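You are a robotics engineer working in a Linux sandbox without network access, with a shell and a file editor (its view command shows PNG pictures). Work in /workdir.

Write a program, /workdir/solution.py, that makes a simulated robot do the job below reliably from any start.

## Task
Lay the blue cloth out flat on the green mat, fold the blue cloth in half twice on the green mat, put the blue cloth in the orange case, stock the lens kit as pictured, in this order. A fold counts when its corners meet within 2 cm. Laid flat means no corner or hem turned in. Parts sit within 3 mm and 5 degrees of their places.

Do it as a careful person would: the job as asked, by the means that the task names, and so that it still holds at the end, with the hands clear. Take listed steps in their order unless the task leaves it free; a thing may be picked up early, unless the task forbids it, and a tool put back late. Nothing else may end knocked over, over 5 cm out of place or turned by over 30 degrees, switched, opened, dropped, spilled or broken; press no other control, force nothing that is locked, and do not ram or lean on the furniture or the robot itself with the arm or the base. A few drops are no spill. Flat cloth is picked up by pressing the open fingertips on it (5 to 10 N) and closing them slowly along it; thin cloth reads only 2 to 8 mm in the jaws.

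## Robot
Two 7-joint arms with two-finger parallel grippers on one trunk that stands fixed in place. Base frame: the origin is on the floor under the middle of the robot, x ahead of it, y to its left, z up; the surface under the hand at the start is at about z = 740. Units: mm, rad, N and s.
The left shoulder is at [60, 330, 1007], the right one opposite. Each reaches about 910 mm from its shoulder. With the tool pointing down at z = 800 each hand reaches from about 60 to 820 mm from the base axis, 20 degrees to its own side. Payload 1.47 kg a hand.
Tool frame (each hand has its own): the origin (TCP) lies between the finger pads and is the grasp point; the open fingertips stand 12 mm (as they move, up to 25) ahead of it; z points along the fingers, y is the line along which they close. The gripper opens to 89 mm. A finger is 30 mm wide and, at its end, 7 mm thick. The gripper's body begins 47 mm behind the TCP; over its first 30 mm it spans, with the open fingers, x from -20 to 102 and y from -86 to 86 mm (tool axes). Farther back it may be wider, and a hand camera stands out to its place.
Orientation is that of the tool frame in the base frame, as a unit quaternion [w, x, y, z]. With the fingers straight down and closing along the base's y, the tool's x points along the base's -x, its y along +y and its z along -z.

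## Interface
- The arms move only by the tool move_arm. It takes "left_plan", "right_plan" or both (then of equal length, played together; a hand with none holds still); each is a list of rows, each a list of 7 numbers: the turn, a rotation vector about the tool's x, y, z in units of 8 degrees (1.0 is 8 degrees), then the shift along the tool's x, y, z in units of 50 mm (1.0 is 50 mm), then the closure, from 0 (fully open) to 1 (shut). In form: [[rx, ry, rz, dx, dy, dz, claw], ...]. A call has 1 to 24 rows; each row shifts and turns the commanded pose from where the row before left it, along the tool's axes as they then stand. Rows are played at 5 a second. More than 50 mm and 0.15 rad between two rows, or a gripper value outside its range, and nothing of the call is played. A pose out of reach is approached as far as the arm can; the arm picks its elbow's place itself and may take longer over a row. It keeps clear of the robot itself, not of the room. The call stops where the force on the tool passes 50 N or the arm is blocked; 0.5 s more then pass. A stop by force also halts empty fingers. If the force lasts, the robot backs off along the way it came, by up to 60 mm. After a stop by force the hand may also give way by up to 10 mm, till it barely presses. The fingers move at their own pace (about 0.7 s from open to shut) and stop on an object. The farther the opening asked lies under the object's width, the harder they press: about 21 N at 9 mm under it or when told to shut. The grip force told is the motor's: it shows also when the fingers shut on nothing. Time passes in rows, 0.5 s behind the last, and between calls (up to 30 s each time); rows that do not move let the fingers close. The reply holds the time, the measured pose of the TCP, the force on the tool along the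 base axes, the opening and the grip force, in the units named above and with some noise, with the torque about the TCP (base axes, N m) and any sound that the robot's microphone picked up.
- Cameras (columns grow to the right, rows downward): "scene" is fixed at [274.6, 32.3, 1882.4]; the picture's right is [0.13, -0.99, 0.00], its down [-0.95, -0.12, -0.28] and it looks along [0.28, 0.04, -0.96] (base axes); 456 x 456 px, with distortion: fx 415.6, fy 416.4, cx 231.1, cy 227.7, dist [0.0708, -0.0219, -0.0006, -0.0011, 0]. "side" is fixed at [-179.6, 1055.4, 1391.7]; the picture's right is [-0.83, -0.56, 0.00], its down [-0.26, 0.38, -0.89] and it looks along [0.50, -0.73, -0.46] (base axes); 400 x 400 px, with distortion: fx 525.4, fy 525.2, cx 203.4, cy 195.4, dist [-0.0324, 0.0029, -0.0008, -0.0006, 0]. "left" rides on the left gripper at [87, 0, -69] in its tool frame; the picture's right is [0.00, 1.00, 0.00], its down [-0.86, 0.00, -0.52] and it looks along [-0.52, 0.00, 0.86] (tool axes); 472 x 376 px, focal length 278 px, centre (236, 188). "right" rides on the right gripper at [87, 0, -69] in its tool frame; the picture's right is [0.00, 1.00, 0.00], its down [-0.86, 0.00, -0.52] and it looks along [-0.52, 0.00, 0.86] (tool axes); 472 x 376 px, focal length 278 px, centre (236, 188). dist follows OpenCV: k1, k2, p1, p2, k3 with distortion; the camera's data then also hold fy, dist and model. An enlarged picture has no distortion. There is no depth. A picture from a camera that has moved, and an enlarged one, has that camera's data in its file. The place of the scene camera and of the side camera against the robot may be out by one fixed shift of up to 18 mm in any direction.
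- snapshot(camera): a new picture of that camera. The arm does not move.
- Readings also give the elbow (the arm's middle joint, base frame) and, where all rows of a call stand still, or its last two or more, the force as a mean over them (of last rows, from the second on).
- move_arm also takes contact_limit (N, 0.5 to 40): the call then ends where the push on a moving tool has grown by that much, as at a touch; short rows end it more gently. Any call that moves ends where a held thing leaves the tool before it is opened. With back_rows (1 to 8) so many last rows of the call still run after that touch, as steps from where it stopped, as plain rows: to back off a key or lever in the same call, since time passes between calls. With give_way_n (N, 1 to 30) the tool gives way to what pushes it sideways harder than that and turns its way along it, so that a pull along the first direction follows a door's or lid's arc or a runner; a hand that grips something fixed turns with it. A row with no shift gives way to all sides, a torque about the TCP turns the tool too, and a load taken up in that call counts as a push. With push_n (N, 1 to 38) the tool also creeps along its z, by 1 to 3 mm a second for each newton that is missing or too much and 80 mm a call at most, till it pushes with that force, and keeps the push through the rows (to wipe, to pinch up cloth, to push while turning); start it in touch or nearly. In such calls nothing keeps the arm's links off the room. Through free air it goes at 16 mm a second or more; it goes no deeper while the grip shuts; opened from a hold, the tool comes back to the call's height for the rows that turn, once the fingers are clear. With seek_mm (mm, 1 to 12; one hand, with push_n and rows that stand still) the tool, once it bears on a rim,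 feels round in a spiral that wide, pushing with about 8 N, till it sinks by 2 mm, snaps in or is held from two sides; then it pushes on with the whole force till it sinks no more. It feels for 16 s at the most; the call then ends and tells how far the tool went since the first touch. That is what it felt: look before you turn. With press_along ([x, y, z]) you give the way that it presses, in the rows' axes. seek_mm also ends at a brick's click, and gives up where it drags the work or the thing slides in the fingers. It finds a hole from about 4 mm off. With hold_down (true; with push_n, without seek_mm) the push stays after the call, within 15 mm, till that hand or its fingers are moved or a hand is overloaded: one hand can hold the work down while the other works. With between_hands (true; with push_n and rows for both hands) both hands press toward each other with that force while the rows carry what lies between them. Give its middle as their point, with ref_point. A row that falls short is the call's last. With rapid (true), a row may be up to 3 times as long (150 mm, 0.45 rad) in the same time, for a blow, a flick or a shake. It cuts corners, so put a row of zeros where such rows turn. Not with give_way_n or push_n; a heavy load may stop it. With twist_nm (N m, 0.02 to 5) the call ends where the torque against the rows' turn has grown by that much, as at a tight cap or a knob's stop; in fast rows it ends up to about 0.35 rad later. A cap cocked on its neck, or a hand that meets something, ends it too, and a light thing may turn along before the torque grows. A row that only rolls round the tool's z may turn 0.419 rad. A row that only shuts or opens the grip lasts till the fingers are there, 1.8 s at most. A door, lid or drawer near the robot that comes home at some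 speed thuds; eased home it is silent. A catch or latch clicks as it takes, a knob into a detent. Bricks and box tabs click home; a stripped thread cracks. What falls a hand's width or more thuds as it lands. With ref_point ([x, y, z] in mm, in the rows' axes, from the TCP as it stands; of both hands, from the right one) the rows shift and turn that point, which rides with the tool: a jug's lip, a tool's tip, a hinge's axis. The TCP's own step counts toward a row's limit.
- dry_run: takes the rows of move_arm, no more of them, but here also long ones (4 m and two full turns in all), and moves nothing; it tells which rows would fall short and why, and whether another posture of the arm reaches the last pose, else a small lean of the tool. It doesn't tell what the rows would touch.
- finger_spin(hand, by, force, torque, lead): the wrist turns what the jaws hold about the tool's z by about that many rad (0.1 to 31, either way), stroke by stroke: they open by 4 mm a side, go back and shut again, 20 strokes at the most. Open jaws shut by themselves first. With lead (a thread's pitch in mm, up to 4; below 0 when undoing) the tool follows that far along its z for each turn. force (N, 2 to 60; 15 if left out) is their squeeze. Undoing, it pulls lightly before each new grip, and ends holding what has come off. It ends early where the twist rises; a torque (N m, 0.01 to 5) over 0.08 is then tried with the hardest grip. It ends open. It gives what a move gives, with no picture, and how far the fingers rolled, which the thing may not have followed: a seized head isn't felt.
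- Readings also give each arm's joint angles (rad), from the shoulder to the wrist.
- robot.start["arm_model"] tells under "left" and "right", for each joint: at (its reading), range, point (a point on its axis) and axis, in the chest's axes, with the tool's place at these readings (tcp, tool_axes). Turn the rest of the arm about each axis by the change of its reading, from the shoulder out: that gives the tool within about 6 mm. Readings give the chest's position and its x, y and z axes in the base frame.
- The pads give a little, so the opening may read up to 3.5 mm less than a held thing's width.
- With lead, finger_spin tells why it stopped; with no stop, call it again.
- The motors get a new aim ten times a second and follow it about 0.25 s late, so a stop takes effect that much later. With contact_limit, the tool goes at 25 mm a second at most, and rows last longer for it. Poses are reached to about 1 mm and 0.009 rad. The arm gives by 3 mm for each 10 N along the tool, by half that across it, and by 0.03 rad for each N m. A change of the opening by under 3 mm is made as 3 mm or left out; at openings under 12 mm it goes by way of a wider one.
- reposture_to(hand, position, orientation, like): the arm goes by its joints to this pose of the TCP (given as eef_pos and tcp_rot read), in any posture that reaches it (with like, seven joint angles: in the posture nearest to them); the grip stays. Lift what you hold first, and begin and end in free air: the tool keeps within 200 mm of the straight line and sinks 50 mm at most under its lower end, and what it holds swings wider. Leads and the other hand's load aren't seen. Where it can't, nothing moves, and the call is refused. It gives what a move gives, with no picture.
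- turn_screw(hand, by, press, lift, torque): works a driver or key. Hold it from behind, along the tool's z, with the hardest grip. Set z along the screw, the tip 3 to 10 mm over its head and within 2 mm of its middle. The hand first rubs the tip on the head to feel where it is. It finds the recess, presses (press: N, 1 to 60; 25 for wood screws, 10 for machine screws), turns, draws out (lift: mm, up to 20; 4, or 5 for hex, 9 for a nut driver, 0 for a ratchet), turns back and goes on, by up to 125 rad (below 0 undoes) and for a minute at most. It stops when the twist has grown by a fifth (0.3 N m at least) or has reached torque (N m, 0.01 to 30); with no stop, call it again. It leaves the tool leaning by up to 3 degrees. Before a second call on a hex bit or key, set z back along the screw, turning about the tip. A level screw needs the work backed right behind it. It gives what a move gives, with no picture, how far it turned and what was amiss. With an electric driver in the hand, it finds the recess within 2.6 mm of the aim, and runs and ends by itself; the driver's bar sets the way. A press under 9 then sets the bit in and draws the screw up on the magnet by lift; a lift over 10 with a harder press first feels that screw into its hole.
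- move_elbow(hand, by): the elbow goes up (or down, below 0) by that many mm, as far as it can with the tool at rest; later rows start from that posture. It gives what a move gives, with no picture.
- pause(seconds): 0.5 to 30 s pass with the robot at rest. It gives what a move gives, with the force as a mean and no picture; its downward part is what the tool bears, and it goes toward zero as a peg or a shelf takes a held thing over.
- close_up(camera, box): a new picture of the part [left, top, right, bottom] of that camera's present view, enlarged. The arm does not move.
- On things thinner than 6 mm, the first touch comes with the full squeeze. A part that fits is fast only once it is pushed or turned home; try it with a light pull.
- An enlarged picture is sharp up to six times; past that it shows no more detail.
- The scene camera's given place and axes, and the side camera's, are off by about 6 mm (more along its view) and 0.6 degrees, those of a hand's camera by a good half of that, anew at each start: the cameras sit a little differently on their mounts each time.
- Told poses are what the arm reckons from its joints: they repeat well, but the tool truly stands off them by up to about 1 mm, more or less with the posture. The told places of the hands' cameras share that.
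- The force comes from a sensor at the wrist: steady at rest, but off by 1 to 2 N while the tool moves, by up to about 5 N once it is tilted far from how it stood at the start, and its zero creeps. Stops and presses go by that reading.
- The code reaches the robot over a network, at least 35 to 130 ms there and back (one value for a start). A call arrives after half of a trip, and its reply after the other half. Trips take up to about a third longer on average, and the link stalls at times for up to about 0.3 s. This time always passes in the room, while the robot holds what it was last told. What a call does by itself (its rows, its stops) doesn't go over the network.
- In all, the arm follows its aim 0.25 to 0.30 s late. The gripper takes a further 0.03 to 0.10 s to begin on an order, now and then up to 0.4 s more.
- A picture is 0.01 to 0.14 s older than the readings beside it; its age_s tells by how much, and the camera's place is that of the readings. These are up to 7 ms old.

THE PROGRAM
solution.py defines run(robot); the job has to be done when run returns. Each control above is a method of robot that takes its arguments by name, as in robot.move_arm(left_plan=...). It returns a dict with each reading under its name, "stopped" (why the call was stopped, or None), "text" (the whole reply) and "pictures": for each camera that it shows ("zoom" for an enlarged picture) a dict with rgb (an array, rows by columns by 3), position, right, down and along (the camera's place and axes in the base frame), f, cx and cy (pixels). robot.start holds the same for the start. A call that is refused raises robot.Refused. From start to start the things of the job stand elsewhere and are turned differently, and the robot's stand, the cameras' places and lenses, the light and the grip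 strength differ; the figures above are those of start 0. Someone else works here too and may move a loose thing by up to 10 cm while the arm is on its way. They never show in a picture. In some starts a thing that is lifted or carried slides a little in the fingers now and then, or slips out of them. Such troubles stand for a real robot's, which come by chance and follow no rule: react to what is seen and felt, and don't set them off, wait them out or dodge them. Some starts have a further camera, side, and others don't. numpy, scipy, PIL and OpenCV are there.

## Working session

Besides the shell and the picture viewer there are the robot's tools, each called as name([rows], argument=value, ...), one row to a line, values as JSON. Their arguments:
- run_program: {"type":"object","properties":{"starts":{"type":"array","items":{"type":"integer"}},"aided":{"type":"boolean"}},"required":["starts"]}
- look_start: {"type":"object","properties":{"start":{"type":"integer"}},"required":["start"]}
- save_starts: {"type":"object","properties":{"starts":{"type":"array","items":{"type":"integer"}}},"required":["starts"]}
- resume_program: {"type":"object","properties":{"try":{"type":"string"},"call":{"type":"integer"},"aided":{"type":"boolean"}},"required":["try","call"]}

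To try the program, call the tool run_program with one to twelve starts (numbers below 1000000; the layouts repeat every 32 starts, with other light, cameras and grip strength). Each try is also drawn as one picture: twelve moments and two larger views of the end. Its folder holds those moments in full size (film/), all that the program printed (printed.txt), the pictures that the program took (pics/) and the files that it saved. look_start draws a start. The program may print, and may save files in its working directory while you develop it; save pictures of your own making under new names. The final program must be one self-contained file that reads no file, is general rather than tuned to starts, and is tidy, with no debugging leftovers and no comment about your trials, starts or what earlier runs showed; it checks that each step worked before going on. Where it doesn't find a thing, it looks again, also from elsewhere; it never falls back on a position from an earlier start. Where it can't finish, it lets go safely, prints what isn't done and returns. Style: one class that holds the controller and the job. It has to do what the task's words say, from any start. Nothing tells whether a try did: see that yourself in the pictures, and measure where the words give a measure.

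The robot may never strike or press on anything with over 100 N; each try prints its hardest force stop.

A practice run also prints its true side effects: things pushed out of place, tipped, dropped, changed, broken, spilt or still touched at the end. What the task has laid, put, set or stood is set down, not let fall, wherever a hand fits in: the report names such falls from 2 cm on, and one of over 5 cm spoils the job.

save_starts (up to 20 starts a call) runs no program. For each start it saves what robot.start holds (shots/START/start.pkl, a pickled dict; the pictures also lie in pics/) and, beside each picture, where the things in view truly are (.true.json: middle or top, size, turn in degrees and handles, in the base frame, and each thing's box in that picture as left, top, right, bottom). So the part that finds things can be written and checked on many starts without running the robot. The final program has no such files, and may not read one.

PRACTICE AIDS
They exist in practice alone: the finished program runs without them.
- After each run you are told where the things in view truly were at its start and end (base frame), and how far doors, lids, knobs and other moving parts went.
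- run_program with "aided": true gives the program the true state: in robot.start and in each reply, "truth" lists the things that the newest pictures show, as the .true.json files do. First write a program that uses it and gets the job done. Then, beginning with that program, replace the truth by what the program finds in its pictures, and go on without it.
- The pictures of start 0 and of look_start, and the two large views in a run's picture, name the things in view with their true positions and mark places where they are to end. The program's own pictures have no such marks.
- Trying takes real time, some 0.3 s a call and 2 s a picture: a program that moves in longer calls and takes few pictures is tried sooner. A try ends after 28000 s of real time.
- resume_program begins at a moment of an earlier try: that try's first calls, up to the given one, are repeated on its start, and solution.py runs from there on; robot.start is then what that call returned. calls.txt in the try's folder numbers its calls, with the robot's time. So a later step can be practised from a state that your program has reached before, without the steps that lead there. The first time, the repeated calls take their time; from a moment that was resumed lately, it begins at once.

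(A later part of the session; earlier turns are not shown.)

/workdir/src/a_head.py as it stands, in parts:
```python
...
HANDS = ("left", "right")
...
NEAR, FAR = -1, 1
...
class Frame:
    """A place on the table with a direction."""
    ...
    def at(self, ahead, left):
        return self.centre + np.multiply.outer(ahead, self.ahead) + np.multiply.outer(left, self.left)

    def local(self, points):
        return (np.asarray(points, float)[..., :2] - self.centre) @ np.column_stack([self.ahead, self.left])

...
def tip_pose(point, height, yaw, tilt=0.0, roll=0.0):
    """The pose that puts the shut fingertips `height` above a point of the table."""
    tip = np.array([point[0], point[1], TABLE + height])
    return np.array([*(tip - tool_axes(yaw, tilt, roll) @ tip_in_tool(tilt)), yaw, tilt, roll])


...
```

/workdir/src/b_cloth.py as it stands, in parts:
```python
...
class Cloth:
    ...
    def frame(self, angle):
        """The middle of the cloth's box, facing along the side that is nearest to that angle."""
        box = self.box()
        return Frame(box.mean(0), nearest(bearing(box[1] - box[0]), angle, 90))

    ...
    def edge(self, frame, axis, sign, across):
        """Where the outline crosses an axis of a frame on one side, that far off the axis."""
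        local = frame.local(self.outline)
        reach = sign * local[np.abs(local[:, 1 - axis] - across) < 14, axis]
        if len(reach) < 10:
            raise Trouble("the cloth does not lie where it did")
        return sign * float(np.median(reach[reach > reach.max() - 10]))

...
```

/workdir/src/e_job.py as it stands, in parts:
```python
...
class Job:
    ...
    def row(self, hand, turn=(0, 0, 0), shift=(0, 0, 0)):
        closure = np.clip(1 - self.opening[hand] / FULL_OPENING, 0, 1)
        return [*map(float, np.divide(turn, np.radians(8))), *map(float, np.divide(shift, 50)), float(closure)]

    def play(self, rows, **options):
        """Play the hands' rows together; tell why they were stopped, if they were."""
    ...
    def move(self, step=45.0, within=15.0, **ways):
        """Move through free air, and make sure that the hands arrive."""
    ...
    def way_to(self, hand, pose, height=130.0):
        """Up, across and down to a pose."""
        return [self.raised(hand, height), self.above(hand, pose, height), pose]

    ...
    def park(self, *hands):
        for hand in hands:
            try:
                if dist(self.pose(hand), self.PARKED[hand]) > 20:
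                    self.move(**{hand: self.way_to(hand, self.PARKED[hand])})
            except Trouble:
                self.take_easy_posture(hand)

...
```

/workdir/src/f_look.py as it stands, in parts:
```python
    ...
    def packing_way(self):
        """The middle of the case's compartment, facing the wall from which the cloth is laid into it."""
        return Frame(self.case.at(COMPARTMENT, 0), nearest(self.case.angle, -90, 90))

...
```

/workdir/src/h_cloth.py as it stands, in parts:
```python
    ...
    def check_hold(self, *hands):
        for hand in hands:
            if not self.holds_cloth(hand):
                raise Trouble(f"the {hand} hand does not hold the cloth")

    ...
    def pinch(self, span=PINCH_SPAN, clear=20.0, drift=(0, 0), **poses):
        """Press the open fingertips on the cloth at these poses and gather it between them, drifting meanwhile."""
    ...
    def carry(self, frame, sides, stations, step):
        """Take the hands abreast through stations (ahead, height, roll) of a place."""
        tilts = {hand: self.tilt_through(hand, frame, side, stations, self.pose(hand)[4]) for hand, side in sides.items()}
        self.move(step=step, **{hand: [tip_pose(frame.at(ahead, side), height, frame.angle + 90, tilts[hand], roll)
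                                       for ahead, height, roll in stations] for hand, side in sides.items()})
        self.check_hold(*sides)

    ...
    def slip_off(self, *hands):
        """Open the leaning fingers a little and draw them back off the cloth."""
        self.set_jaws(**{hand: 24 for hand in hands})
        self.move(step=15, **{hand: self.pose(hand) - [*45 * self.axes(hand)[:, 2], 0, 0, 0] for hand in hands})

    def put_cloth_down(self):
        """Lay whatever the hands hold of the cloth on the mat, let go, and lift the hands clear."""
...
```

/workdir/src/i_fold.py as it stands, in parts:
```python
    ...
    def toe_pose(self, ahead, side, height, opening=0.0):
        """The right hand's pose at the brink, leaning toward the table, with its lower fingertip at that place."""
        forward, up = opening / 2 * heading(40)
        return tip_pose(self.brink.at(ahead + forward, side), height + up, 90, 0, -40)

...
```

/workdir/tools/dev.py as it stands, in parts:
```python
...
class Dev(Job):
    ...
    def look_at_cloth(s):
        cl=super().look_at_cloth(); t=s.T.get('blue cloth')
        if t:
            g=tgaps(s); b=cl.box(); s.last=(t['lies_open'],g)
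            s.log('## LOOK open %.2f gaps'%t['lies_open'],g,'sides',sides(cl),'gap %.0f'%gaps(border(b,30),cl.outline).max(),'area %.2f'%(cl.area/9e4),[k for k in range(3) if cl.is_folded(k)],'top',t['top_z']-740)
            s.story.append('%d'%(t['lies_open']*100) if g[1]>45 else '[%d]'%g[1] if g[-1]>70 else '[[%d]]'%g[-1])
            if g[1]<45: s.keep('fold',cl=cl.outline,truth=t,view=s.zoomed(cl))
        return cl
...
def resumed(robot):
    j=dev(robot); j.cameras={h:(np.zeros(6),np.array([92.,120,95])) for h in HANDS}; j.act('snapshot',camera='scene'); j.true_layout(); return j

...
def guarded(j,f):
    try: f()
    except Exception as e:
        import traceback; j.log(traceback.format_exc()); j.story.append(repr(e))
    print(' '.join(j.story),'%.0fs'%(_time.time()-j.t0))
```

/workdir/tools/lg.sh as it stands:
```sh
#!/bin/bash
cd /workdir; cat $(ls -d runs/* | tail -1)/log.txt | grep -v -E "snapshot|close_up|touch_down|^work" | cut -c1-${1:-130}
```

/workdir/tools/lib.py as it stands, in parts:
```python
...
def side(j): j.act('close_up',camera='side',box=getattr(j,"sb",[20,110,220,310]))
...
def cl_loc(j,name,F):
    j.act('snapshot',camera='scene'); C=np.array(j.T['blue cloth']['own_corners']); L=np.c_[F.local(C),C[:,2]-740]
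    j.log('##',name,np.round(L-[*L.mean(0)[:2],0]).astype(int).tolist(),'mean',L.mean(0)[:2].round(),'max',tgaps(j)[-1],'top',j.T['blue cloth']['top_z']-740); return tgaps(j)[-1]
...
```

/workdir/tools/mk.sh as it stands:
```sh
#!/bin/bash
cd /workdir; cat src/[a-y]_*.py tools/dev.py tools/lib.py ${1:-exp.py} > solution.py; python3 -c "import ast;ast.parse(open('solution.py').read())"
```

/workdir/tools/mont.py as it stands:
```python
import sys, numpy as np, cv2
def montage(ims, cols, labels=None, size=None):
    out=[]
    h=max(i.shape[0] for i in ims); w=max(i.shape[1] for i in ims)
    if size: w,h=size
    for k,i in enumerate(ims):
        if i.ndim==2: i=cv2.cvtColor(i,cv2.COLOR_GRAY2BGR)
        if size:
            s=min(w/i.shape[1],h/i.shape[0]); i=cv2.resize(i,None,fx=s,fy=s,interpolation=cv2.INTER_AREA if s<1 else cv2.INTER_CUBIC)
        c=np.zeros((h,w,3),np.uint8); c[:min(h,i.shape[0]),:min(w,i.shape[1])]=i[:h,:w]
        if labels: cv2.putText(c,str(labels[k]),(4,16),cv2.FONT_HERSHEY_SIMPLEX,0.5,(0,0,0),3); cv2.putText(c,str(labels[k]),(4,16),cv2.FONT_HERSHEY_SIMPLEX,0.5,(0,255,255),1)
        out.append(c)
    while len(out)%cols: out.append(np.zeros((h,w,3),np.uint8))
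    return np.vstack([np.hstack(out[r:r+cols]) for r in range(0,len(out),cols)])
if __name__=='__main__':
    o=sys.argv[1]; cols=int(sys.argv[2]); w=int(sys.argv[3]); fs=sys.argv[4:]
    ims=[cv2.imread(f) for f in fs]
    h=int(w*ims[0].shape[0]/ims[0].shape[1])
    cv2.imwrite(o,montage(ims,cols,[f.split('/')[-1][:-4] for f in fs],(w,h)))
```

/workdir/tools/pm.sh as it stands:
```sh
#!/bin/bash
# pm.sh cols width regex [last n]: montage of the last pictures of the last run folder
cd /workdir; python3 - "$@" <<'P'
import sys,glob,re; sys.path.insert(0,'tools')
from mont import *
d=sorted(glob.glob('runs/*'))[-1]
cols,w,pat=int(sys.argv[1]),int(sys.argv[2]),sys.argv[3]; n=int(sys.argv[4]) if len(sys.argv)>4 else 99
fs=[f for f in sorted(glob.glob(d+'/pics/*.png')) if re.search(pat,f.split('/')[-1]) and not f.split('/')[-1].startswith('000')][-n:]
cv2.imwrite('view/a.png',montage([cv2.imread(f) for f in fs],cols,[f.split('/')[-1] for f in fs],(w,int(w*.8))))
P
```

View /workdir/view/a.png

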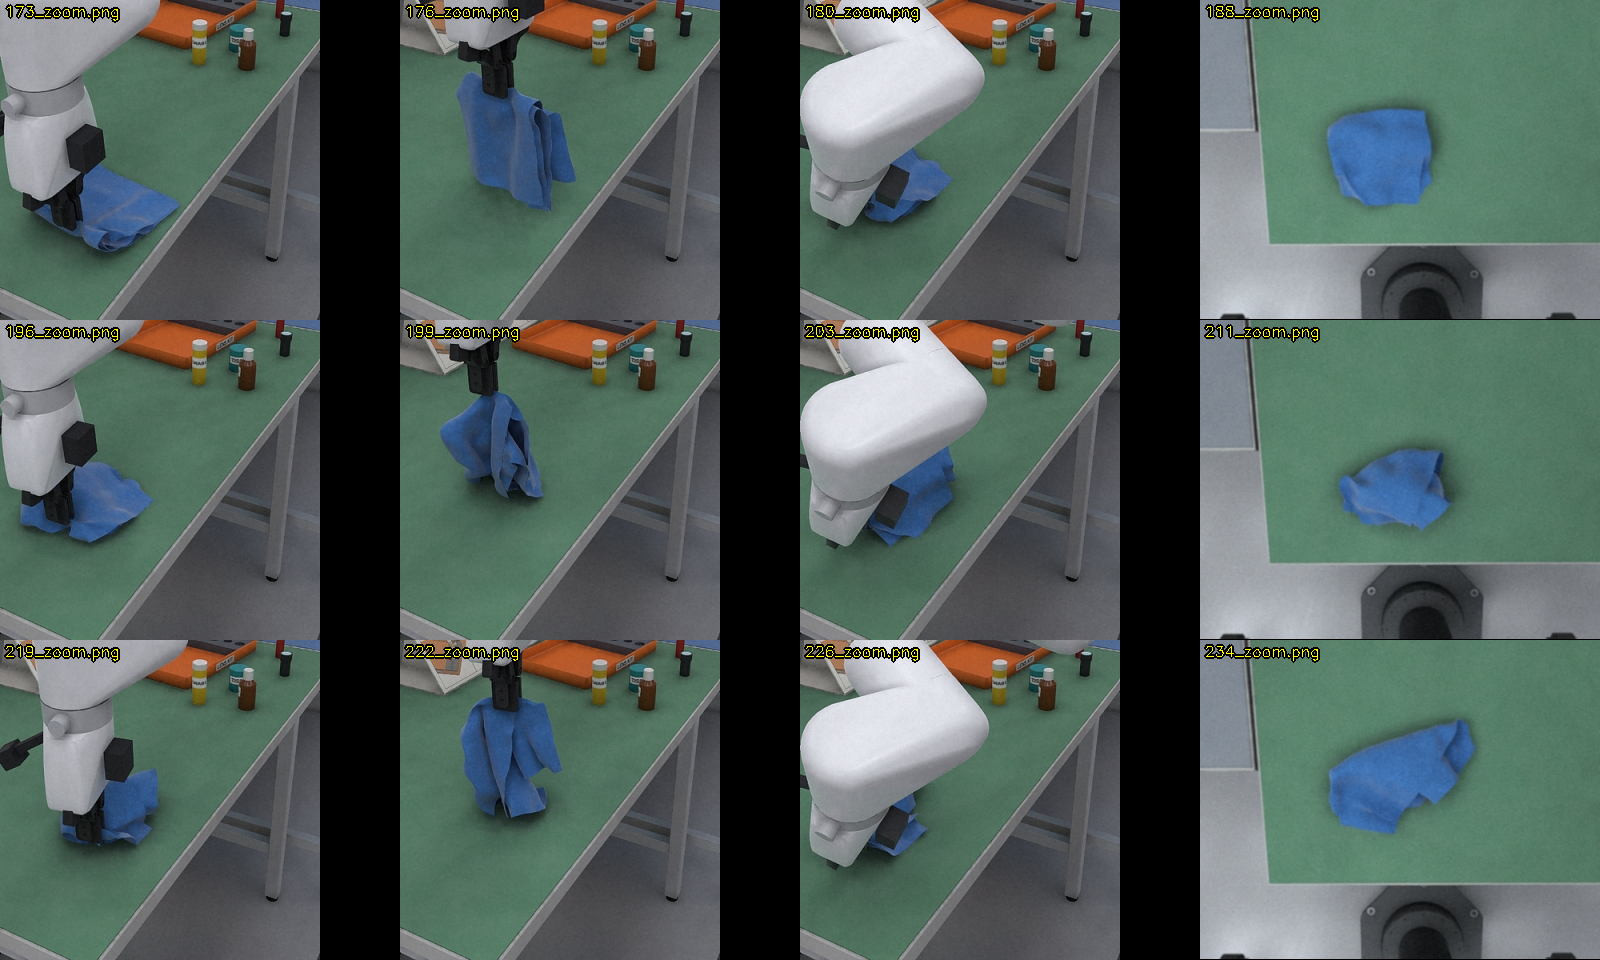

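```bash
cd /workdir && cat >> tools/lib.py <<'E'
def carry2(j,depth,shift,roll,hand='right',dest=(480,80,-90),slack=6):
    cloth=j.look_at_cloth(); piece=cloth.frame(-90); j.park('left')
    back=cloth.edge(piece,0,NEAR,0); span=depth+10; L=150-depth
    g=[cl_loc(j,'before',piece)]
    j.pinch(span,25,span/2*piece.ahead,**{hand:tip_pose(piece.at(back+depth-span/2,shift),0,piece.angle+90,0,-4)}); g.append(cl_loc(j,'pinched',piece))
    a=back+depth
    j.carry(piece,{hand:shift},[(a+20,45,-roll),(a+60,100,-roll),(a+80,150,-roll)],15); g.append(cl_loc(j,'hang',piece)); side(j)
    way=Frame(np.array(dest[:2],float),dest[2])
    j.carry(way,{hand:shift},[(60,150,-roll)],25)
    j.carry(way,{hand:shift},[(60,L+5,-roll),(75-50,L-30,-roll),(75-L+slack,18,-min(roll,35))],15); g.append(cl_loc(j,'laid',way))
    j.slip_off(hand); j.put_cloth_down(); g.append(cl_loc(j,'free',way)); j.cloth_place=way.centre
    j.story.append(str(g)); return g[-1]
E
cat > exp.py <<'E'
def run(robot):
    j=resumed(robot); j.sb=[90,120,300,330]
    def f():
        j.cloth_place=j.brink.at(110,55)
        for k in range(3):
            if carry2(j,52,-12,35)>45: break
        j.look_at_cloth()
    guarded(j,f)
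E
tools/mk.sh
```

```text
(no output)
```

resume_program(try="057_start14", call=124, aided=true)

```text
start 14: the program ran to its end; ended at 357 s after 25 calls; force stops 0; side effects: none; picture: runs/060_start14/film.png
truly, at the start (base frame, mm): blue cloth middle [627.0, -12.0, 762.0], its own corners [[585.0, 70.0, 742.0], [581.0, -25.0, 741.0], [645.0, -141.0, 741.0], [726.0, 49.0, 741.0]], 26% lying open; green mat top [675.0, -195.0, 740.0], turned 90.0 degrees; orange case top [654.0, -460.0, 744.0], turned 82.0 degrees; lens kit case middle [649.0, -498.0, 754.0], turned -98.0 degrees; lens fluid bottle middle [440.0, -330.0, 778.0], turned 69.0 degrees; swab tube middle [527.0, -308.0, 781.0], turned -157.0 degrees; tissue pot middle [486.0, -400.0, 763.0], turned -135.0 degrees; pen torch middle [471.0, -605.0, 772.0], turned -140.0 degrees; pocket microscope middle [428.0, -512.0, 764.0], turned 123.0 degrees
truly, at the end (base frame, mm): blue cloth middle [493.0, 63.0, 755.0], its own corners [[451.0, -17.0, 741.0], [467.0, -22.0, 747.0], [445.0, -11.0, 753.0], [457.0, 25.0, 754.0]], 23% lying open; green mat top [675.0, -195.0, 740.0], turned 90.0 degrees; orange case top [654.0, -460.0, 744.0], turned 82.0 degrees; lens kit case middle [649.0, -498.0, 754.0], turned -98.0 degrees; lens fluid bottle middle [440.0, -330.0, 778.0], turned 69.0 degrees; swab tube middle [527.0, -308.0, 781.0], turned -157.0 degrees; tissue pot middle [486.0, -400.0, 763.0], turned -135.0 degrees; pen torch middle [471.0, -605.0, 772.0], turned -140.0 degrees; pocket microscope middle [428.0, -512.0, 764.0], turned 123.0 degrees
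[[14]] [14, 18, 48, 46, 48] [[48]] 71s
```

```bash
cd /workdir && tools/lg.sh 170 | grep -E "##|Trouble|rror"; tools/pm.sh 6 300 'zoom' 6
```

```text
## LOOK open 0.25 gaps [6, 6, 9, 10, 10, 14] sides [152.0, 150.0] gap 12 area 0.24 [2] top 24.0
## before [[7, 3, 1], [-1, -5, 1], [2, 0, 4], [-7, 2, 1]] mean [ 66. -73.] max 14 top 24.0
## pinched [[7, 4, 1], [3, -4, 1], [1, 1, 2], [-11, -1, 1]] mean [ 79. -67.] max 18 top 49.0
## hang [[6, -7, 30], [2, 15, 39], [10, -2, 55], [-18, -6, 16]] mean [ 88. -22.] max 48 top 182.0
## laid [[12, -3, 0], [14, 12, 8], [4, -10, 13], [-30, 2, 14]] mean [ 86. -25.] max 46 top 50.0
## free [[11, -4, 1], [16, 12, 7], [5, -10, 13], [-31, 2, 14]] mean [ 86. -25.] max 48 top 38.0
## LOOK open 0.23 gaps [14, 17, 25, 37, 44, 48] sides [149.0, 149.0] gap 20 area 0.22 [2] top 38.0
```

View /workdir/view/a.png

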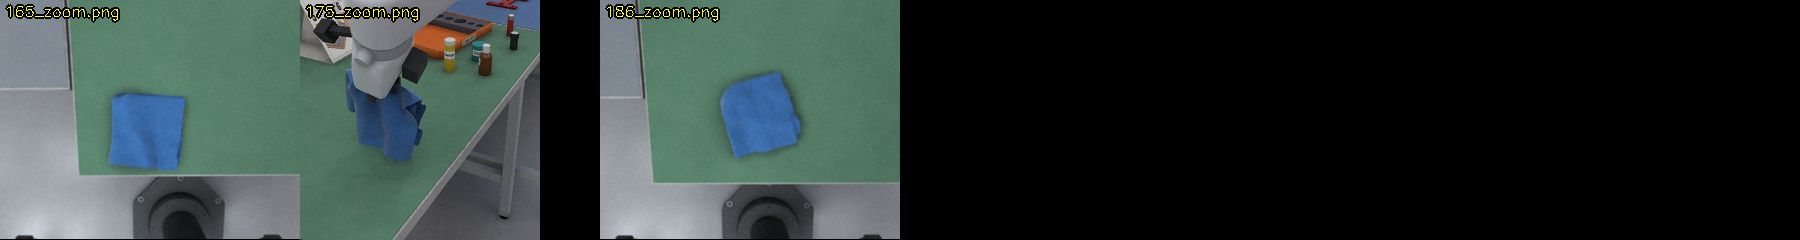

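```bash
cd /workdir && cat >> tools/lib.py <<'E'
def toe_clamp(j,side,span=50):
    j.opening["right"]=span
    j.move(right=j.way_to("right", j.toe_pose(-45, side, 20, span)))
    j.move(step=10, right=[j.toe_pose(ahead, side, -26, span) for ahead in (-40, -2)])
    j.move(step=4, right=j.toe_pose(1, side, -3, span)); rows=[]
    for opening in np.linspace(span, 0, 8)[1:]:
        j.opening["right"] = opening; rows.append(j.row("right", shift=(0, -span / 14, 0)))
    j.play({"right": rows + [j.row("right")] * 3}); j.check_hold("right")
def lay2(j,a,crease=130,middle=-27.5):
    stations = [(1, middle, 25, 0), (30, middle, 155, 0), (a, -70, 155, 20), (a, -70, 130, 25),(a, -20, 105, 30), (a, 50, 40, 35), (a, 90, 16, 35), (a, 115, 16, 35)]
    j.move(step=15, right=[j.toe_pose(ahead, side - 22, height) for ahead, side, height, _ in stations],
              left=[tip_pose(j.brink.at(ahead + crease - 26, side), height, 0, 0, -roll) for ahead, side, height, roll in stations])
    j.cloth_place = j.brink.at(60, 55); j.slip_off(*HANDS); j.put_cloth_down()
def carry3(j,off,tilt=0,dest=(480,80,-90),roll=40):
    """off: the clamp's distance from the loose end"""
    cloth=j.look_at_cloth(); piece=cloth.frame(0); j.park('left'); B=j.brink
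    end=B.local(piece.at(-60,cloth.edge(piece,1,-1,-50)))[1]; g=[cl_loc(j,'before',B)]
    toe_clamp(j,end+off); g.append(cl_loc(j,'clamped',B)); sh=off-75
    P=Frame(B.at(0,end+75),0)
    j.move(step=15,right=[tip_pose(P.at(a,sh),h,90,t,-r) for a,h,t,r in((1,25,0,40),(60,110,tilt/2,roll),(90,175,tilt,roll))]); g.append(cl_loc(j,'hang',B)); side(j)
    way=Frame(np.array(dest[:2],float),dest[2])
    j.move(step=20,right=tip_pose(way.at(60,sh),175,way.angle+90,tilt,-roll)); side(j)
    j.move(step=15,right=[tip_pose(way.at(a,sh),h,way.angle+90,t,-r) for a,h,t,r in((60,135,tilt,roll),(25,100,tilt*.7,35),(-35,40,tilt*.2,35),(-62,16,0,35))]); g.append(cl_loc(j,'laid',way))
    j.slip_off('right'); j.put_cloth_down(); g.append(cl_loc(j,'free',way)); j.cloth_place=way.centre
    j.story.append(str(g)); return g[-1]
E
cat > exp.py <<'E'
def run(robot):
    j=resumed(robot); j.sb=[90,120,300,330]; j.brink=Frame(np.array([355.8,85]),0)
    def f():
        lay2(j,9)
        carry3(j,48)
        j.look_at_cloth()
    guarded(j,f)
E
tools/mk.sh
```

```text
(no output)
```

resume_program(try="057_start14", call=117, aided=true)

```text
start 14: the program ran to its end; ended at 347 s after 23 calls; force stops 0; side effects: lk cloth is still touched; picture: runs/061_start14/film.png
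truly, at the start (base frame, mm): blue cloth middle [627.0, -12.0, 762.0], its own corners [[585.0, 70.0, 742.0], [581.0, -25.0, 741.0], [645.0, -141.0, 741.0], [726.0, 49.0, 741.0]], 26% lying open; green mat top [675.0, -195.0, 740.0], turned 90.0 degrees; orange case top [654.0, -460.0, 744.0], turned 82.0 degrees; lens kit case middle [649.0, -498.0, 754.0], turned -98.0 degrees; lens fluid bottle middle [440.0, -330.0, 778.0], turned 69.0 degrees; swab tube middle [527.0, -308.0, 781.0], turned -157.0 degrees; tissue pot middle [486.0, -400.0, 763.0], turned -135.0 degrees; pen torch middle [471.0, -605.0, 772.0], turned -140.0 degrees; pocket microscope middle [428.0, -512.0, 764.0], turned 123.0 degrees
truly, at the end (base frame, mm): blue cloth middle [471.0, 62.0, 768.0], its own corners [[415.0, 125.0, 802.0], [424.0, 130.0, 809.0], [512.0, -40.0, 741.0], [429.0, 125.0, 801.0]], 21% lying open; green mat top [675.0, -195.0, 740.0], turned 90.0 degrees; orange case top [654.0, -460.0, 744.0], turned 82.0 degrees; lens kit case middle [649.0, -498.0, 754.0], turned -98.0 degrees; lens fluid bottle middle [440.0, -330.0, 778.0], turned 69.0 degrees; swab tube middle [527.0, -308.0, 781.0], turned -157.0 degrees; tissue pot middle [486.0, -400.0, 763.0], turned -135.0 degrees; pen torch middle [471.0, -605.0, 772.0], turned -140.0 degrees; pocket microscope middle [428.0, -512.0, 764.0], turned 123.0 degrees; burnt lens middle [735.0, 440.0, 755.0], turned 90.0 degrees; lens coaster middle [735.0, 440.0, 743.0], turned -90.0 degrees
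[[31]] Trouble('the right hand did not get to [453. 156. 776.]') 92s
```

```bash
cd /workdir && tools/lg.sh 170 | grep -E "##|Trouble|rror"; tools/pm.sh 4 450 'zoom' 4
```

```text
## LOOK open 0.25 gaps [8, 12, 13, 17, 26, 31] sides [154.0, 153.0] gap 16 area 0.24 [2] top 24.0
## before [[-2, -3, -5], [-10, 8, -6], [12, -13, 0], [-2, 9, -4]] mean [-19.  -2.] max 31 top 24.0
## clamped [[-8, -4, 18], [-13, 6, 26], [27, -10, 5], [-7, 8, 18]] mean [-10.   0.] max 48 top 35.0
## hang [[-18, -20, 192], [-24, -10, 198], [60, 38, 1], [-18, -7, 190]] mean [94. 17.] max 219 top 198.0
    raise Trouble(f"the {hand} hand did not get to {way[-1, :3].round()}")
<run_path>.Trouble: the right hand did not get to [453. 156. 776.]
```

View /workdir/view/a.png

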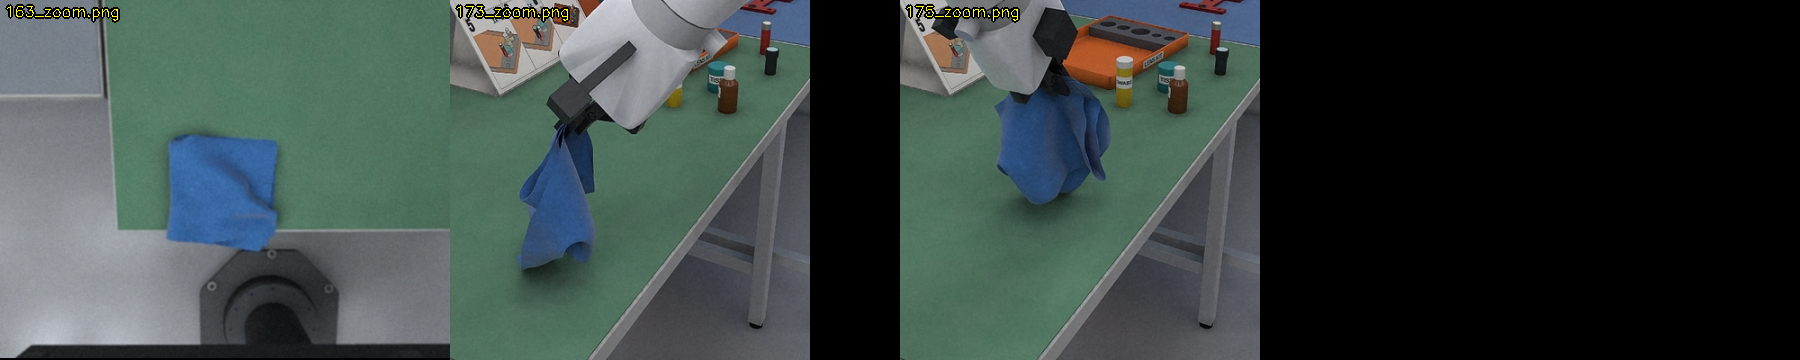

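```bash
cd /workdir && cat >> tools/lib.py <<'E'
def two(j,L,step=15,D=104,off=-22,rr=40):
    def R(a,s,h): return tip_pose(j.brink.at(a,s+off),h,90,0,-rr)
    j.move(step=step,right=[R(a,s,h) for a,s,h,_ in L],left=[tip_pose(j.brink.at(a+D,s),h,0,0,-r) for a,s,h,r in L])
E
cat > exp.py <<'E'
def run(robot):
    j=resumed(robot); j.sb=[130,130,290,290]; B=j.brink=Frame(np.array([355.8,85]),0); a=60
    def f():
        two(j,[(1,-27,25,0),(30,-27,155,0)])
        for name,k in (('base',{}),('taut',dict(D=110)),('roll60',dict(rr=60,D=106)),('roll20',dict(rr=20,D=106))):
            two(j,[(a,-30,185,10),(a,-50,185,20)],**k); g=[cl_loc(j,name+' hang',B)]; side(j)
            two(j,[(a,-50,130,25),(a,0,105,30)],**k); g.append(cl_loc(j,'mid',B)); side(j)
            two(j,[(a,70,45,35),(a,110,30,35)],**k); g.append(cl_loc(j,'down',B)); side(j)
            j.story.append(name+str(g)); two(j,[(a,40,120,20)],**k)
    guarded(j,f)
E
tools/mk.sh
```

```text
(no output)
```

resume_program(try="057_start14", call=117, aided=true)

```text
start 14: the program ran to its end; ended at 342 s after 42 calls; force stops 0; side effects: lk cloth is still touched; picture: runs/062_start14/film.png
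truly, at the start (base frame, mm): blue cloth middle [627.0, -12.0, 762.0], its own corners [[585.0, 70.0, 742.0], [581.0, -25.0, 741.0], [645.0, -141.0, 741.0], [726.0, 49.0, 741.0]], 26% lying open; green mat top [675.0, -195.0, 740.0], turned 90.0 degrees; orange case top [654.0, -460.0, 744.0], turned 82.0 degrees; lens kit case middle [649.0, -498.0, 754.0], turned -98.0 degrees; lens fluid bottle middle [440.0, -330.0, 778.0], turned 69.0 degrees; swab tube middle [527.0, -308.0, 781.0], turned -157.0 degrees; tissue pot middle [486.0, -400.0, 763.0], turned -135.0 degrees; pen torch middle [471.0, -605.0, 772.0], turned -140.0 degrees; pocket microscope middle [428.0, -512.0, 764.0], turned 123.0 degrees
truly, at the end (base frame, mm): blue cloth middle [457.0, 105.0, 811.0], its own corners [[390.0, 79.0, 745.0], [367.0, 81.0, 782.0], [374.0, 78.0, 787.0], [395.0, 96.0, 744.0]], 13% lying open; green mat top [675.0, -195.0, 740.0], turned 90.0 degrees; orange case top [654.0, -460.0, 744.0], turned 82.0 degrees; lens kit case middle [649.0, -498.0, 754.0], turned -98.0 degrees; lens fluid bottle middle [440.0, -330.0, 778.0], turned 69.0 degrees; swab tube middle [527.0, -308.0, 781.0], turned -157.0 degrees; tissue pot middle [486.0, -400.0, 763.0], turned -135.0 degrees; pen torch middle [471.0, -605.0, 772.0], turned -140.0 degrees; pocket microscope middle [428.0, -512.0, 764.0], turned 123.0 degrees
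base[73, 40, 43] taut[69, 43, 39] roll60[63, 29, 36] roll20[69, 40, 38] 132s
```

```bash
cd /workdir && tools/lg.sh 170 | grep -E "##|Trouble|rror"; tools/pm.sh 3 500 'zoom' 12
```

```text
## base hang [[5, 11, 59], [-8, 4, 104], [-12, -33, 107], [15, 17, 61]] mean [ 31. -63.] max 73 top 202.0
## mid [[6, -5, 1], [-6, 15, 22], [-7, -18, 27], [8, 9, 1]] mean [ 27. -31.] max 40 top 122.0
## down [[1, -6, 1], [-16, 16, 1], [14, -15, 1], [0, 6, 1]] mean [36. -1.] max 43 top 47.0
## taut hang [[6, 18, 61], [-14, -21, 102], [-9, -21, 108], [17, 25, 63]] mean [ 31. -82.] max 69 top 203.0
## mid [[4, 4, 1], [-11, -10, 22], [-5, -12, 27], [13, 19, 1]] mean [ 29. -40.] max 43 top 122.0
## down [[1, -4, 1], [-16, 10, 1], [14, -15, 1], [0, 9, 1]] mean [39. -2.] max 39 top 47.0
## roll60 hang [[8, 14, 54], [-17, -17, 93], [-10, -18, 95], [18, 22, 58]] mean [ 35. -76.] max 63 top 198.0
## mid [[8, -3, 1], [-13, -3, 13], [-5, -4, 15], [11, 10, 1]] mean [ 31. -43.] max 29 top 116.0
## down [[3, -6, 1], [-18, 12, 1], [11, -10, 1], [3, 4, 1]] mean [38. -1.] max 36 top 42.0
## roll20 hang [[7, 9, 66], [-17, -15, 109], [-12, -16, 113], [21, 21, 65]] mean [ 28. -87.] max 69 top 206.0
## mid [[8, -3, 1], [-14, -4, 28], [-8, -6, 32], [13, 12, 2]] mean [ 25. -41.] max 40 top 125.0
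## down [[3, -8, 1], [-18, 16, 1], [11, -10, 1], [4, 3, 1]] mean [33.  3.] max 38 top 50.0
```

View /workdir/view/a.png

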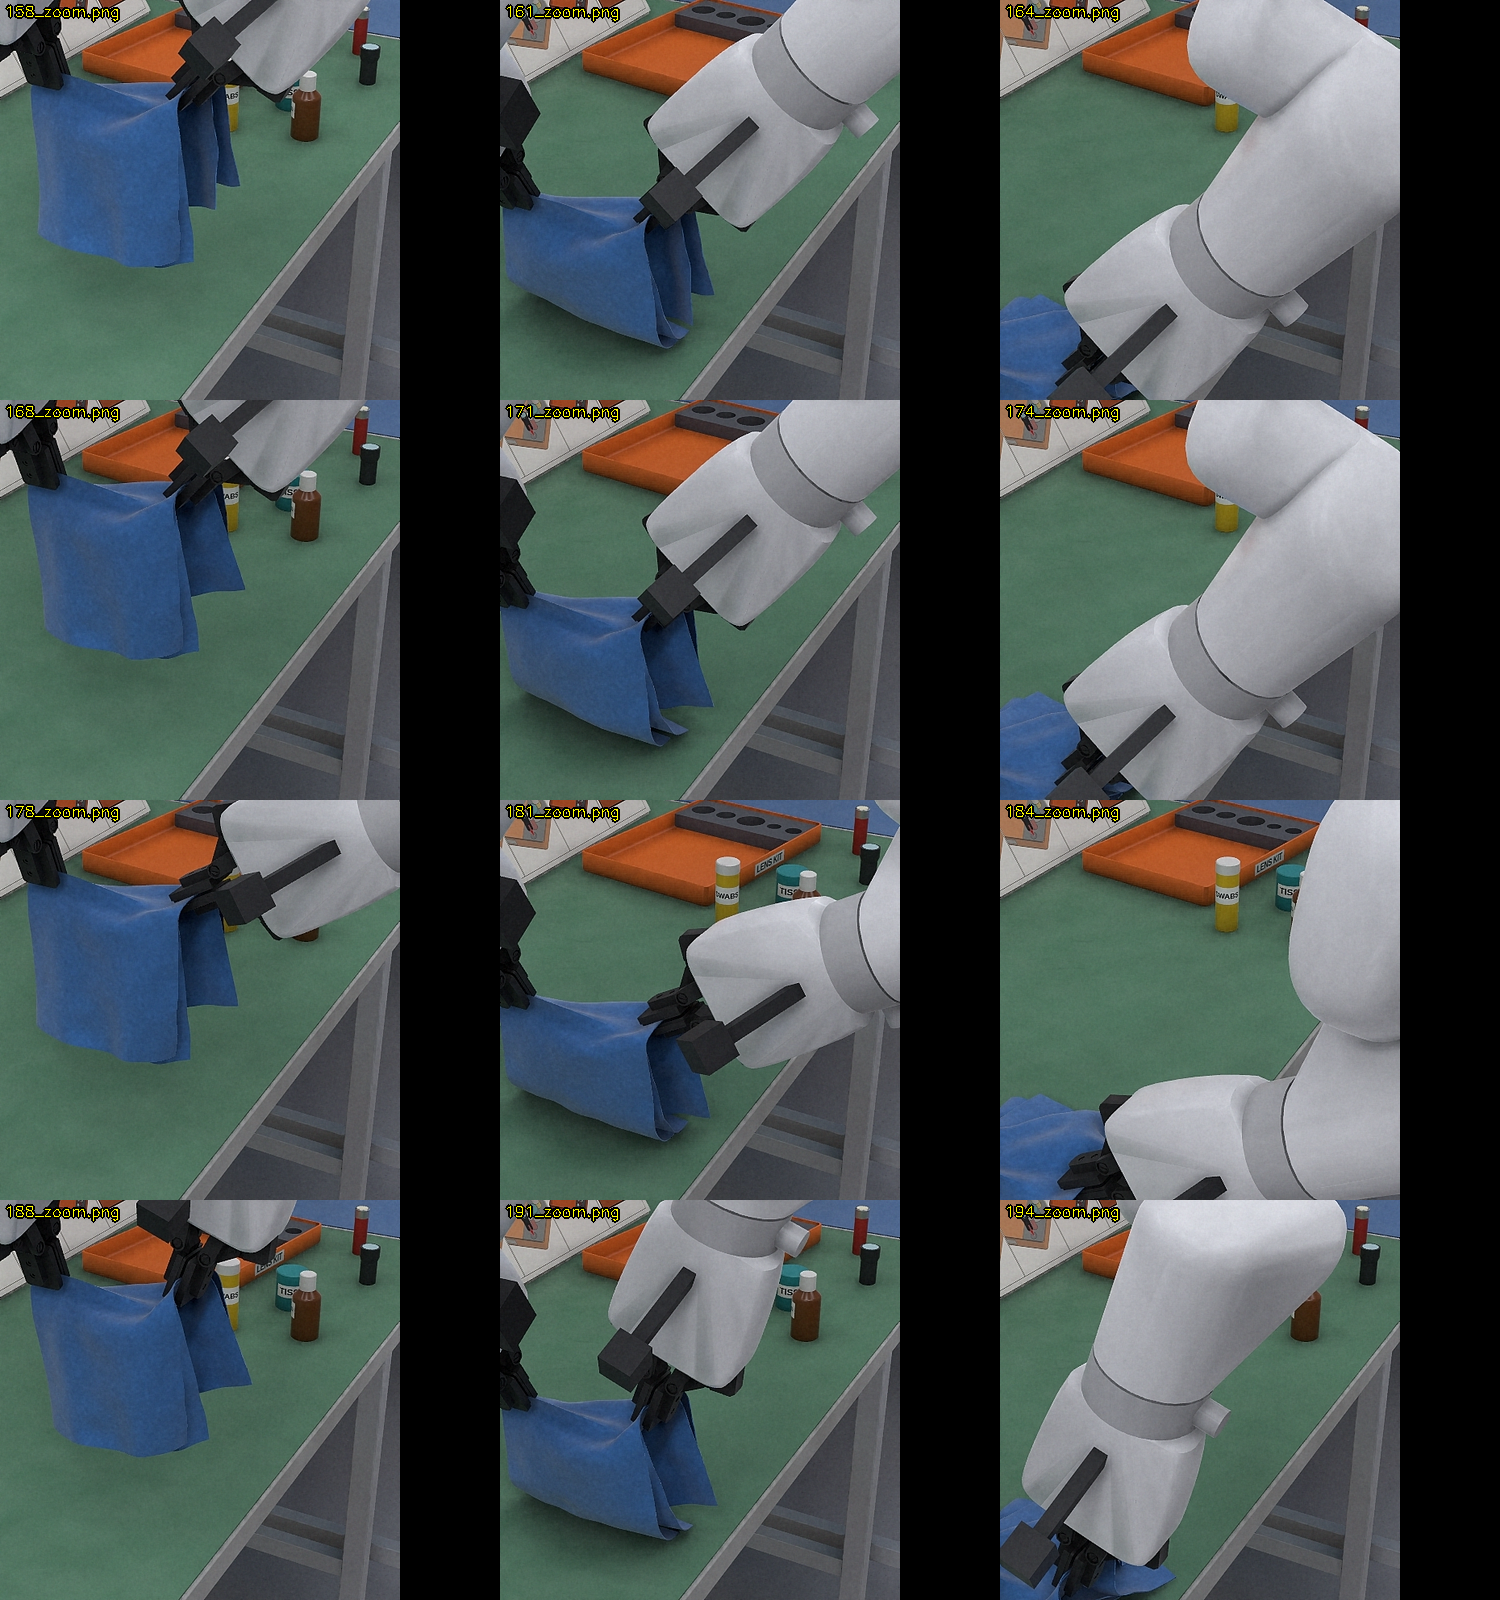

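```bash
cd /workdir && cat >> tools/lib.py <<'E'
def grab_spine(j,angle,depth=34,hand='right',shift=0):
    cloth=j.look_at_cloth(); piece=cloth.frame(angle); j.park('left' if hand=='right' else 'right')
    front=cloth.edge(piece,0,FAR,0); span=depth+10; cl_loc(j,'before',piece)
    j.pinch(span,25,-span/2*piece.ahead,**{hand:tip_pose(piece.at(front-depth+span/2,shift),0,piece.angle+90,0,4)}); cl_loc(j,'pinched',piece)
    return piece,front-depth
E
cat > exp.py <<'E'
def run(robot):
    j=resumed(robot); j.sb=[60,60,330,330]
    def f():
        j.cloth_place=j.brink.at(110,55)
        P,a=grab_spine(j,90); g=[]
        def go(name,frames,h=8,step=12):
            j.move(step=step,right=[tip_pose(F.at(a,0),hh,F.angle+90,0,0) for F,hh in zip(frames,np.broadcast_to(h,len(frames)))]); g.append(cl_loc(j,name,frames[-1])); side(j)
        go('low',[P])
        c=P.centre+[100,-20]
        go('sideways',[Frame(c,P.angle)])
        W=j.packing_way()
        go('turn',[Frame(c,t) for t in np.linspace(P.angle,W.angle,14)])
        go('pull',[Frame(W.at(-230,0),W.angle)],step=20)
        go('up',[Frame(W.at(-170,0),W.angle),Frame(W.at(-100,0),W.angle)],h=42)
        go('in',[Frame(W.at(-30,0),W.angle),Frame(W.at(8,0),W.angle)],h=[25,14])
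        j.slip_off('right'); j.put_cloth_down(); g.append(cl_loc(j,'free',W)); j.story.append(str(g)); j.cloth_place=W.centre
        j.look_at_cloth()
    guarded(j,f)
E
tools/mk.sh
```

```text
(no output)
```

resume_program(try="057_start14", call=124, aided=true)

```text
start 14: the program ran to its end; ended at 367 s after 38 calls; force stops 0; side effects: none; picture: runs/063_start14/film.png
truly, at the start (base frame, mm): blue cloth middle [627.0, -12.0, 762.0], its own corners [[585.0, 70.0, 742.0], [581.0, -25.0, 741.0], [645.0, -141.0, 741.0], [726.0, 49.0, 741.0]], 26% lying open; green mat top [675.0, -195.0, 740.0], turned 90.0 degrees; orange case top [654.0, -460.0, 744.0], turned 82.0 degrees; lens kit case middle [649.0, -498.0, 754.0], turned -98.0 degrees; lens fluid bottle middle [440.0, -330.0, 778.0], turned 69.0 degrees; swab tube middle [527.0, -308.0, 781.0], turned -157.0 degrees; tissue pot middle [486.0, -400.0, 763.0], turned -135.0 degrees; pen torch middle [471.0, -605.0, 772.0], turned -140.0 degrees; pocket microscope middle [428.0, -512.0, 764.0], turned 123.0 degrees
truly, at the end (base frame, mm): blue cloth middle [658.0, -454.0, 748.0], its own corners [[729.0, -384.0, 745.0], [732.0, -383.0, 745.0], [733.0, -399.0, 749.0], [732.0, -398.0, 745.0]], 26% lying open; green mat top [675.0, -195.0, 740.0], turned 90.0 degrees; orange case top [654.0, -460.0, 744.0], turned 82.0 degrees; lens kit case middle [649.0, -498.0, 754.0], turned -98.0 degrees; lens fluid bottle middle [440.0, -330.0, 778.0], turned 69.0 degrees; swab tube middle [527.0, -308.0, 781.0], turned -157.0 degrees; tissue pot middle [486.0, -400.0, 763.0], turned -135.0 degrees; pen torch middle [471.0, -605.0, 772.0], turned -140.0 degrees; pocket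 microscope middle [428.0, -512.0, 764.0], turned 123.0 degrees
[[14]] [15, 18, 15, 15, 15, 16, 16] [[16]] 113s
```

```bash
cd /workdir && tools/lg.sh 170 | grep -E "##|Trouble|rror"; tools/pm.sh 4 400 'zoom' 8
```

```text
## LOOK open 0.25 gaps [6, 6, 9, 10, 10, 14] sides [152.0, 150.0] gap 12 area 0.24 [2] top 24.0
## before [[-7, -3, 1], [1, 5, 1], [-2, 0, 4], [7, -2, 1]] mean [-66.  73.] max 14 top 24.0
## pinched [[-8, -3, 1], [-1, 5, 1], [1, 1, 3], [8, -3, 1]] mean [-67.  76.] max 15 top 34.0
## low [[-8, -3, 1], [-1, 5, 1], [1, 1, 3], [8, -3, 1]] mean [-67.  76.] max 15 top 27.0
## sideways [[-7, 5, 1], [-2, 3, 2], [5, -9, 4], [5, 1, 1]] mean [-10. 134.] max 18 top 40.0
## turn [[-5, -6, 1], [-6, -3, 1], [5, 5, 4], [6, 3, 1]] mean [-93.  13.] max 15 top 37.0
## pull [[-7, -4, 1], [-6, -1, 1], [6, 3, 4], [6, 2, 1]] mean [-93.  44.] max 15 top 34.0
## up [[-7, -3, 1], [-7, 0, 1], [7, 2, 4], [6, 1, 1]] mean [-76.  65.] max 15 top 71.0
## in [[-7, -3, 5], [-8, -1, 5], [8, 3, 9], [7, 1, 5]] mean [-87.  67.] max 16 top 42.0
## free [[-7, -3, 5], [-8, -1, 5], [8, 3, 9], [7, 1, 5]] mean [-79.  67.] max 16 top 30.0
## LOOK open 0.26 gaps [3, 4, 14, 15, 16, 16] sides [148.0, 160.0] gap 21 area 0.24 [2] top 30.0
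```

View /workdir/view/a.png

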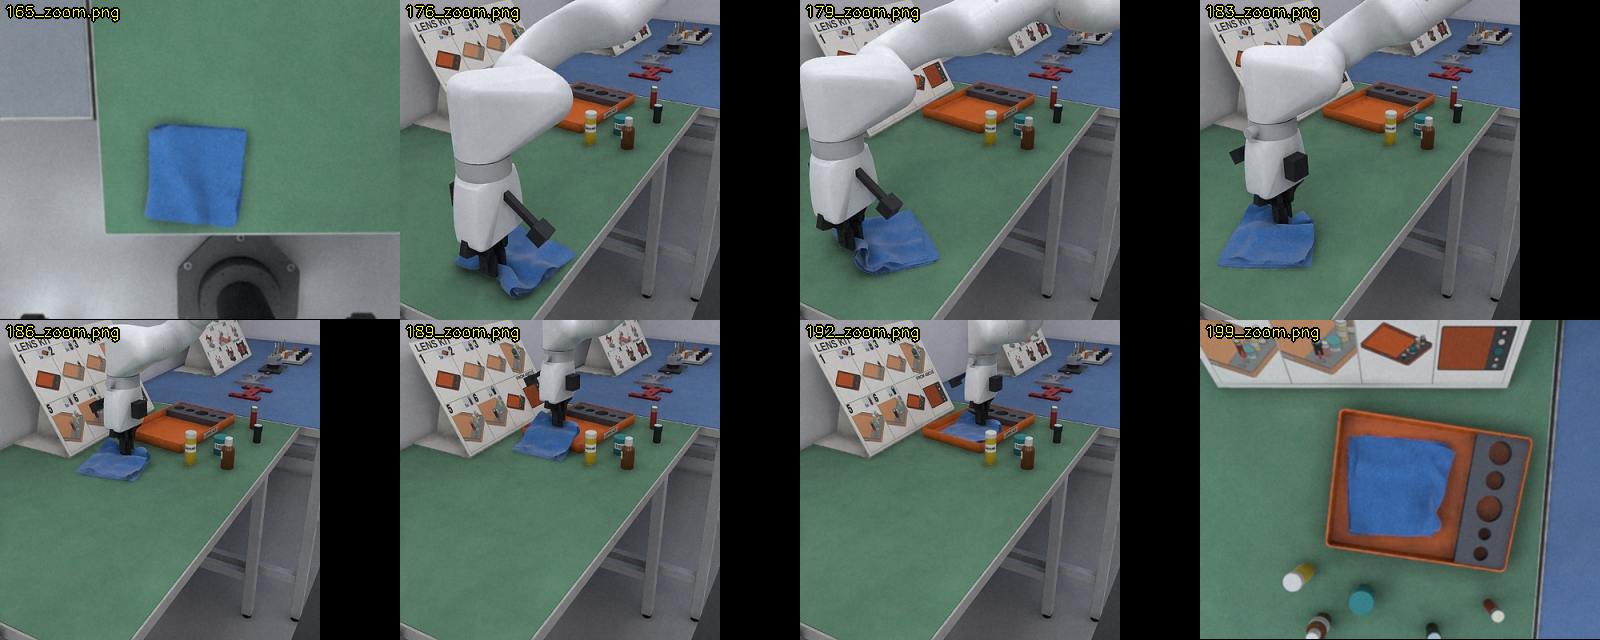

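```bash
cd /workdir && cat > exp.py <<'E'
def run(robot):
    j=resumed(robot); j.sb=[130,130,290,290]; B=j.brink=Frame(np.array([355.8,85]),0); a=50
    def f():
        two(j,[(1,-27,25,0),(30,-27,155,0)])
        for name,k in (('base',{}),('roll60',dict(rr=60,D=106)),('off10',dict(off=-10)),('off34',dict(off=-34)),('slack',dict(D=94)),('taut',dict(D=112)),('roll70',dict(rr=70,D=108))):
            two(j,[(a,-70,155,20),(a,-70,130,25),(a,-20,105,30),(a,50,40,35),(a,90,16,35)],**k); g=[cl_loc(j,name,B)]
            two(j,[(a,115,16,35)],**k); g.append(cl_loc(j,' drag',B))
            two(j,[(a,125,9,30)],**k); g.append(cl_loc(j,' low',B))
            j.story.append(name+str(g)); two(j,[(a,40,120,20),(a,0,175,10)],**k)
    guarded(j,f)
E
tools/mk.sh
```

```text
(no output)
```

resume_program(try="057_start14", call=117, aided=true)

```text
start 14: the program ran to its end; ended at 379 s after 51 calls; force stops 0; side effects: lk cloth is still touched; picture: runs/064_start14/film.png
truly, at the start (base frame, mm): blue cloth middle [627.0, -12.0, 762.0], its own corners [[585.0, 70.0, 742.0], [581.0, -25.0, 741.0], [645.0, -141.0, 741.0], [726.0, 49.0, 741.0]], 26% lying open; green mat top [675.0, -195.0, 740.0], turned 90.0 degrees; orange case top [654.0, -460.0, 744.0], turned 82.0 degrees; lens kit case middle [649.0, -498.0, 754.0], turned -98.0 degrees; lens fluid bottle middle [440.0, -330.0, 778.0], turned 69.0 degrees; swab tube middle [527.0, -308.0, 781.0], turned -157.0 degrees; tissue pot middle [486.0, -400.0, 763.0], turned -135.0 degrees; pen torch middle [471.0, -605.0, 772.0], turned -140.0 degrees; pocket microscope middle [428.0, -512.0, 764.0], turned 123.0 degrees
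truly, at the end (base frame, mm): blue cloth middle [452.0, 72.0, 857.0], its own corners [[392.0, 76.0, 771.0], [366.0, 42.0, 815.0], [374.0, 37.0, 817.0], [406.0, 86.0, 780.0]], 11% lying open; green mat top [675.0, -195.0, 740.0], turned 90.0 degrees; orange case top [654.0, -460.0, 744.0], turned 82.0 degrees; lens kit case middle [649.0, -498.0, 754.0], turned -98.0 degrees; lens fluid bottle middle [440.0, -330.0, 778.0], turned 69.0 degrees; swab tube middle [527.0, -308.0, 781.0], turned -157.0 degrees; tissue pot middle [486.0, -400.0, 763.0], turned -135.0 degrees; pen torch middle [471.0, -605.0, 772.0], turned -140.0 degrees; pocket microscope middle [428.0, -512.0, 764.0], turned 123.0 degrees
base[41, 41, 42] roll60[35, 34, 36] off10[23, 22, 22] off34[41, 41, 42] slack[36, 36, 37] taut[30, 30, 31] roll70[31, 31, 33] 316s
```

```bash
cd /workdir && tools/lg.sh 170 | grep -E "##|Trouble|rror" | cut -c1-100
```

```text
## base [[-5, -2, 1], [-12, 9, 2], [20, -17, 1], [-4, 10, 1]] mean [ 24. -27.] max 41 top 33.0
##  drag [[-6, -2, 1], [-11, 9, 2], [21, -18, 1], [-5, 10, 1]] mean [23. -1.] max 41 top 32.0
##  low [[-6, -1, 1], [-10, 9, 2], [23, -18, 1], [-6, 11, 1]] mean [22.  8.] max 42 top 29.0
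## roll60 [[0, -8, 1], [-14, 9, 1], [16, -10, 1], [-3, 8, 1]] mean [ 29. -32.] max 35 top 33.0
##  drag [[0, -8, 1], [-13, 8, 1], [17, -9, 1], [-3, 8, 1]] mean [29. -8.] max 34 top 33.0
##  low [[-2, -6, 1], [-12, 7, 1], [20, -9, 1], [-6, 8, 1]] mean [31. -2.] max 36 top 30.0
## off10 [[-1, -4, 1], [-12, 4, 1], [8, -8, 2], [4, 9, 1]] mean [ 20. -24.] max 23 top 33.0
##  drag [[-2, -4, 1], [-10, 3, 1], [9, -9, 2], [3, 9, 1]] mean [18. -0.] max 22 top 33.0
##  low [[-4, -3, 1], [-9, 2, 1], [11, -9, 2], [1, 10, 1]] mean [18.  8.] max 22 top 26.0
## off34 [[1, -10, 1], [-17, 14, 1], [18, -10, 1], [-1, 6, 1]] mean [ 38. -46.] max 41 top 34.0
##  drag [[1, -10, 1], [-17, 13, 1], [18, -10, 1], [-1, 5, 1]] mean [ 37. -21.] max 41 top 33.0
##  low [[0, -9, 1], [-17, 13, 1], [19, -10, 1], [-2, 6, 1]] mean [ 37. -13.] max 42 top 26.0
## slack [[3, -12, 1], [-15, 15, 1], [10, -12, 2], [1, 8, 1]] mean [ 23. -35.] max 36 top 34.0
##  drag [[2, -12, 1], [-14, 15, 1], [10, -12, 2], [2, 8, 1]] mean [21. -9.] max 36 top 33.0
##  low [[1, -11, 1], [-14, 15, 2], [12, -12, 2], [0, 9, 1]] mean [22. -2.] max 37 top 26.0
## taut [[0, -8, 1], [-14, 9, 1], [10, -10, 1], [4, 8, 1]] mean [ 32. -37.] max 30 top 34.0
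##  drag [[0, -7, 1], [-14, 9, 1], [10, -9, 1], [4, 8, 1]] mean [ 32. -12.] max 30 top 33.0
##  low [[-1, -7, 1], [-14, 8, 1], [12, -9, 1], [3, 8, 1]] mean [32. -3.] max 31 top 28.0
## roll70 [[3, -11, 1], [-16, 11, 1], [8, -10, 2], [6, 9, 1]] mean [ 33. -38.] max 31 top 27.0
##  drag [[2, -10, 1], [-16, 11, 1], [8, -10, 2], [5, 9, 1]] mean [ 34. -13.] max 31 top 27.0
##  low [[1, -10, 1], [-15, 11, 1], [11, -10, 2], [4, 10, 1]] mean [32. -3.] max 33 top 23.0
```

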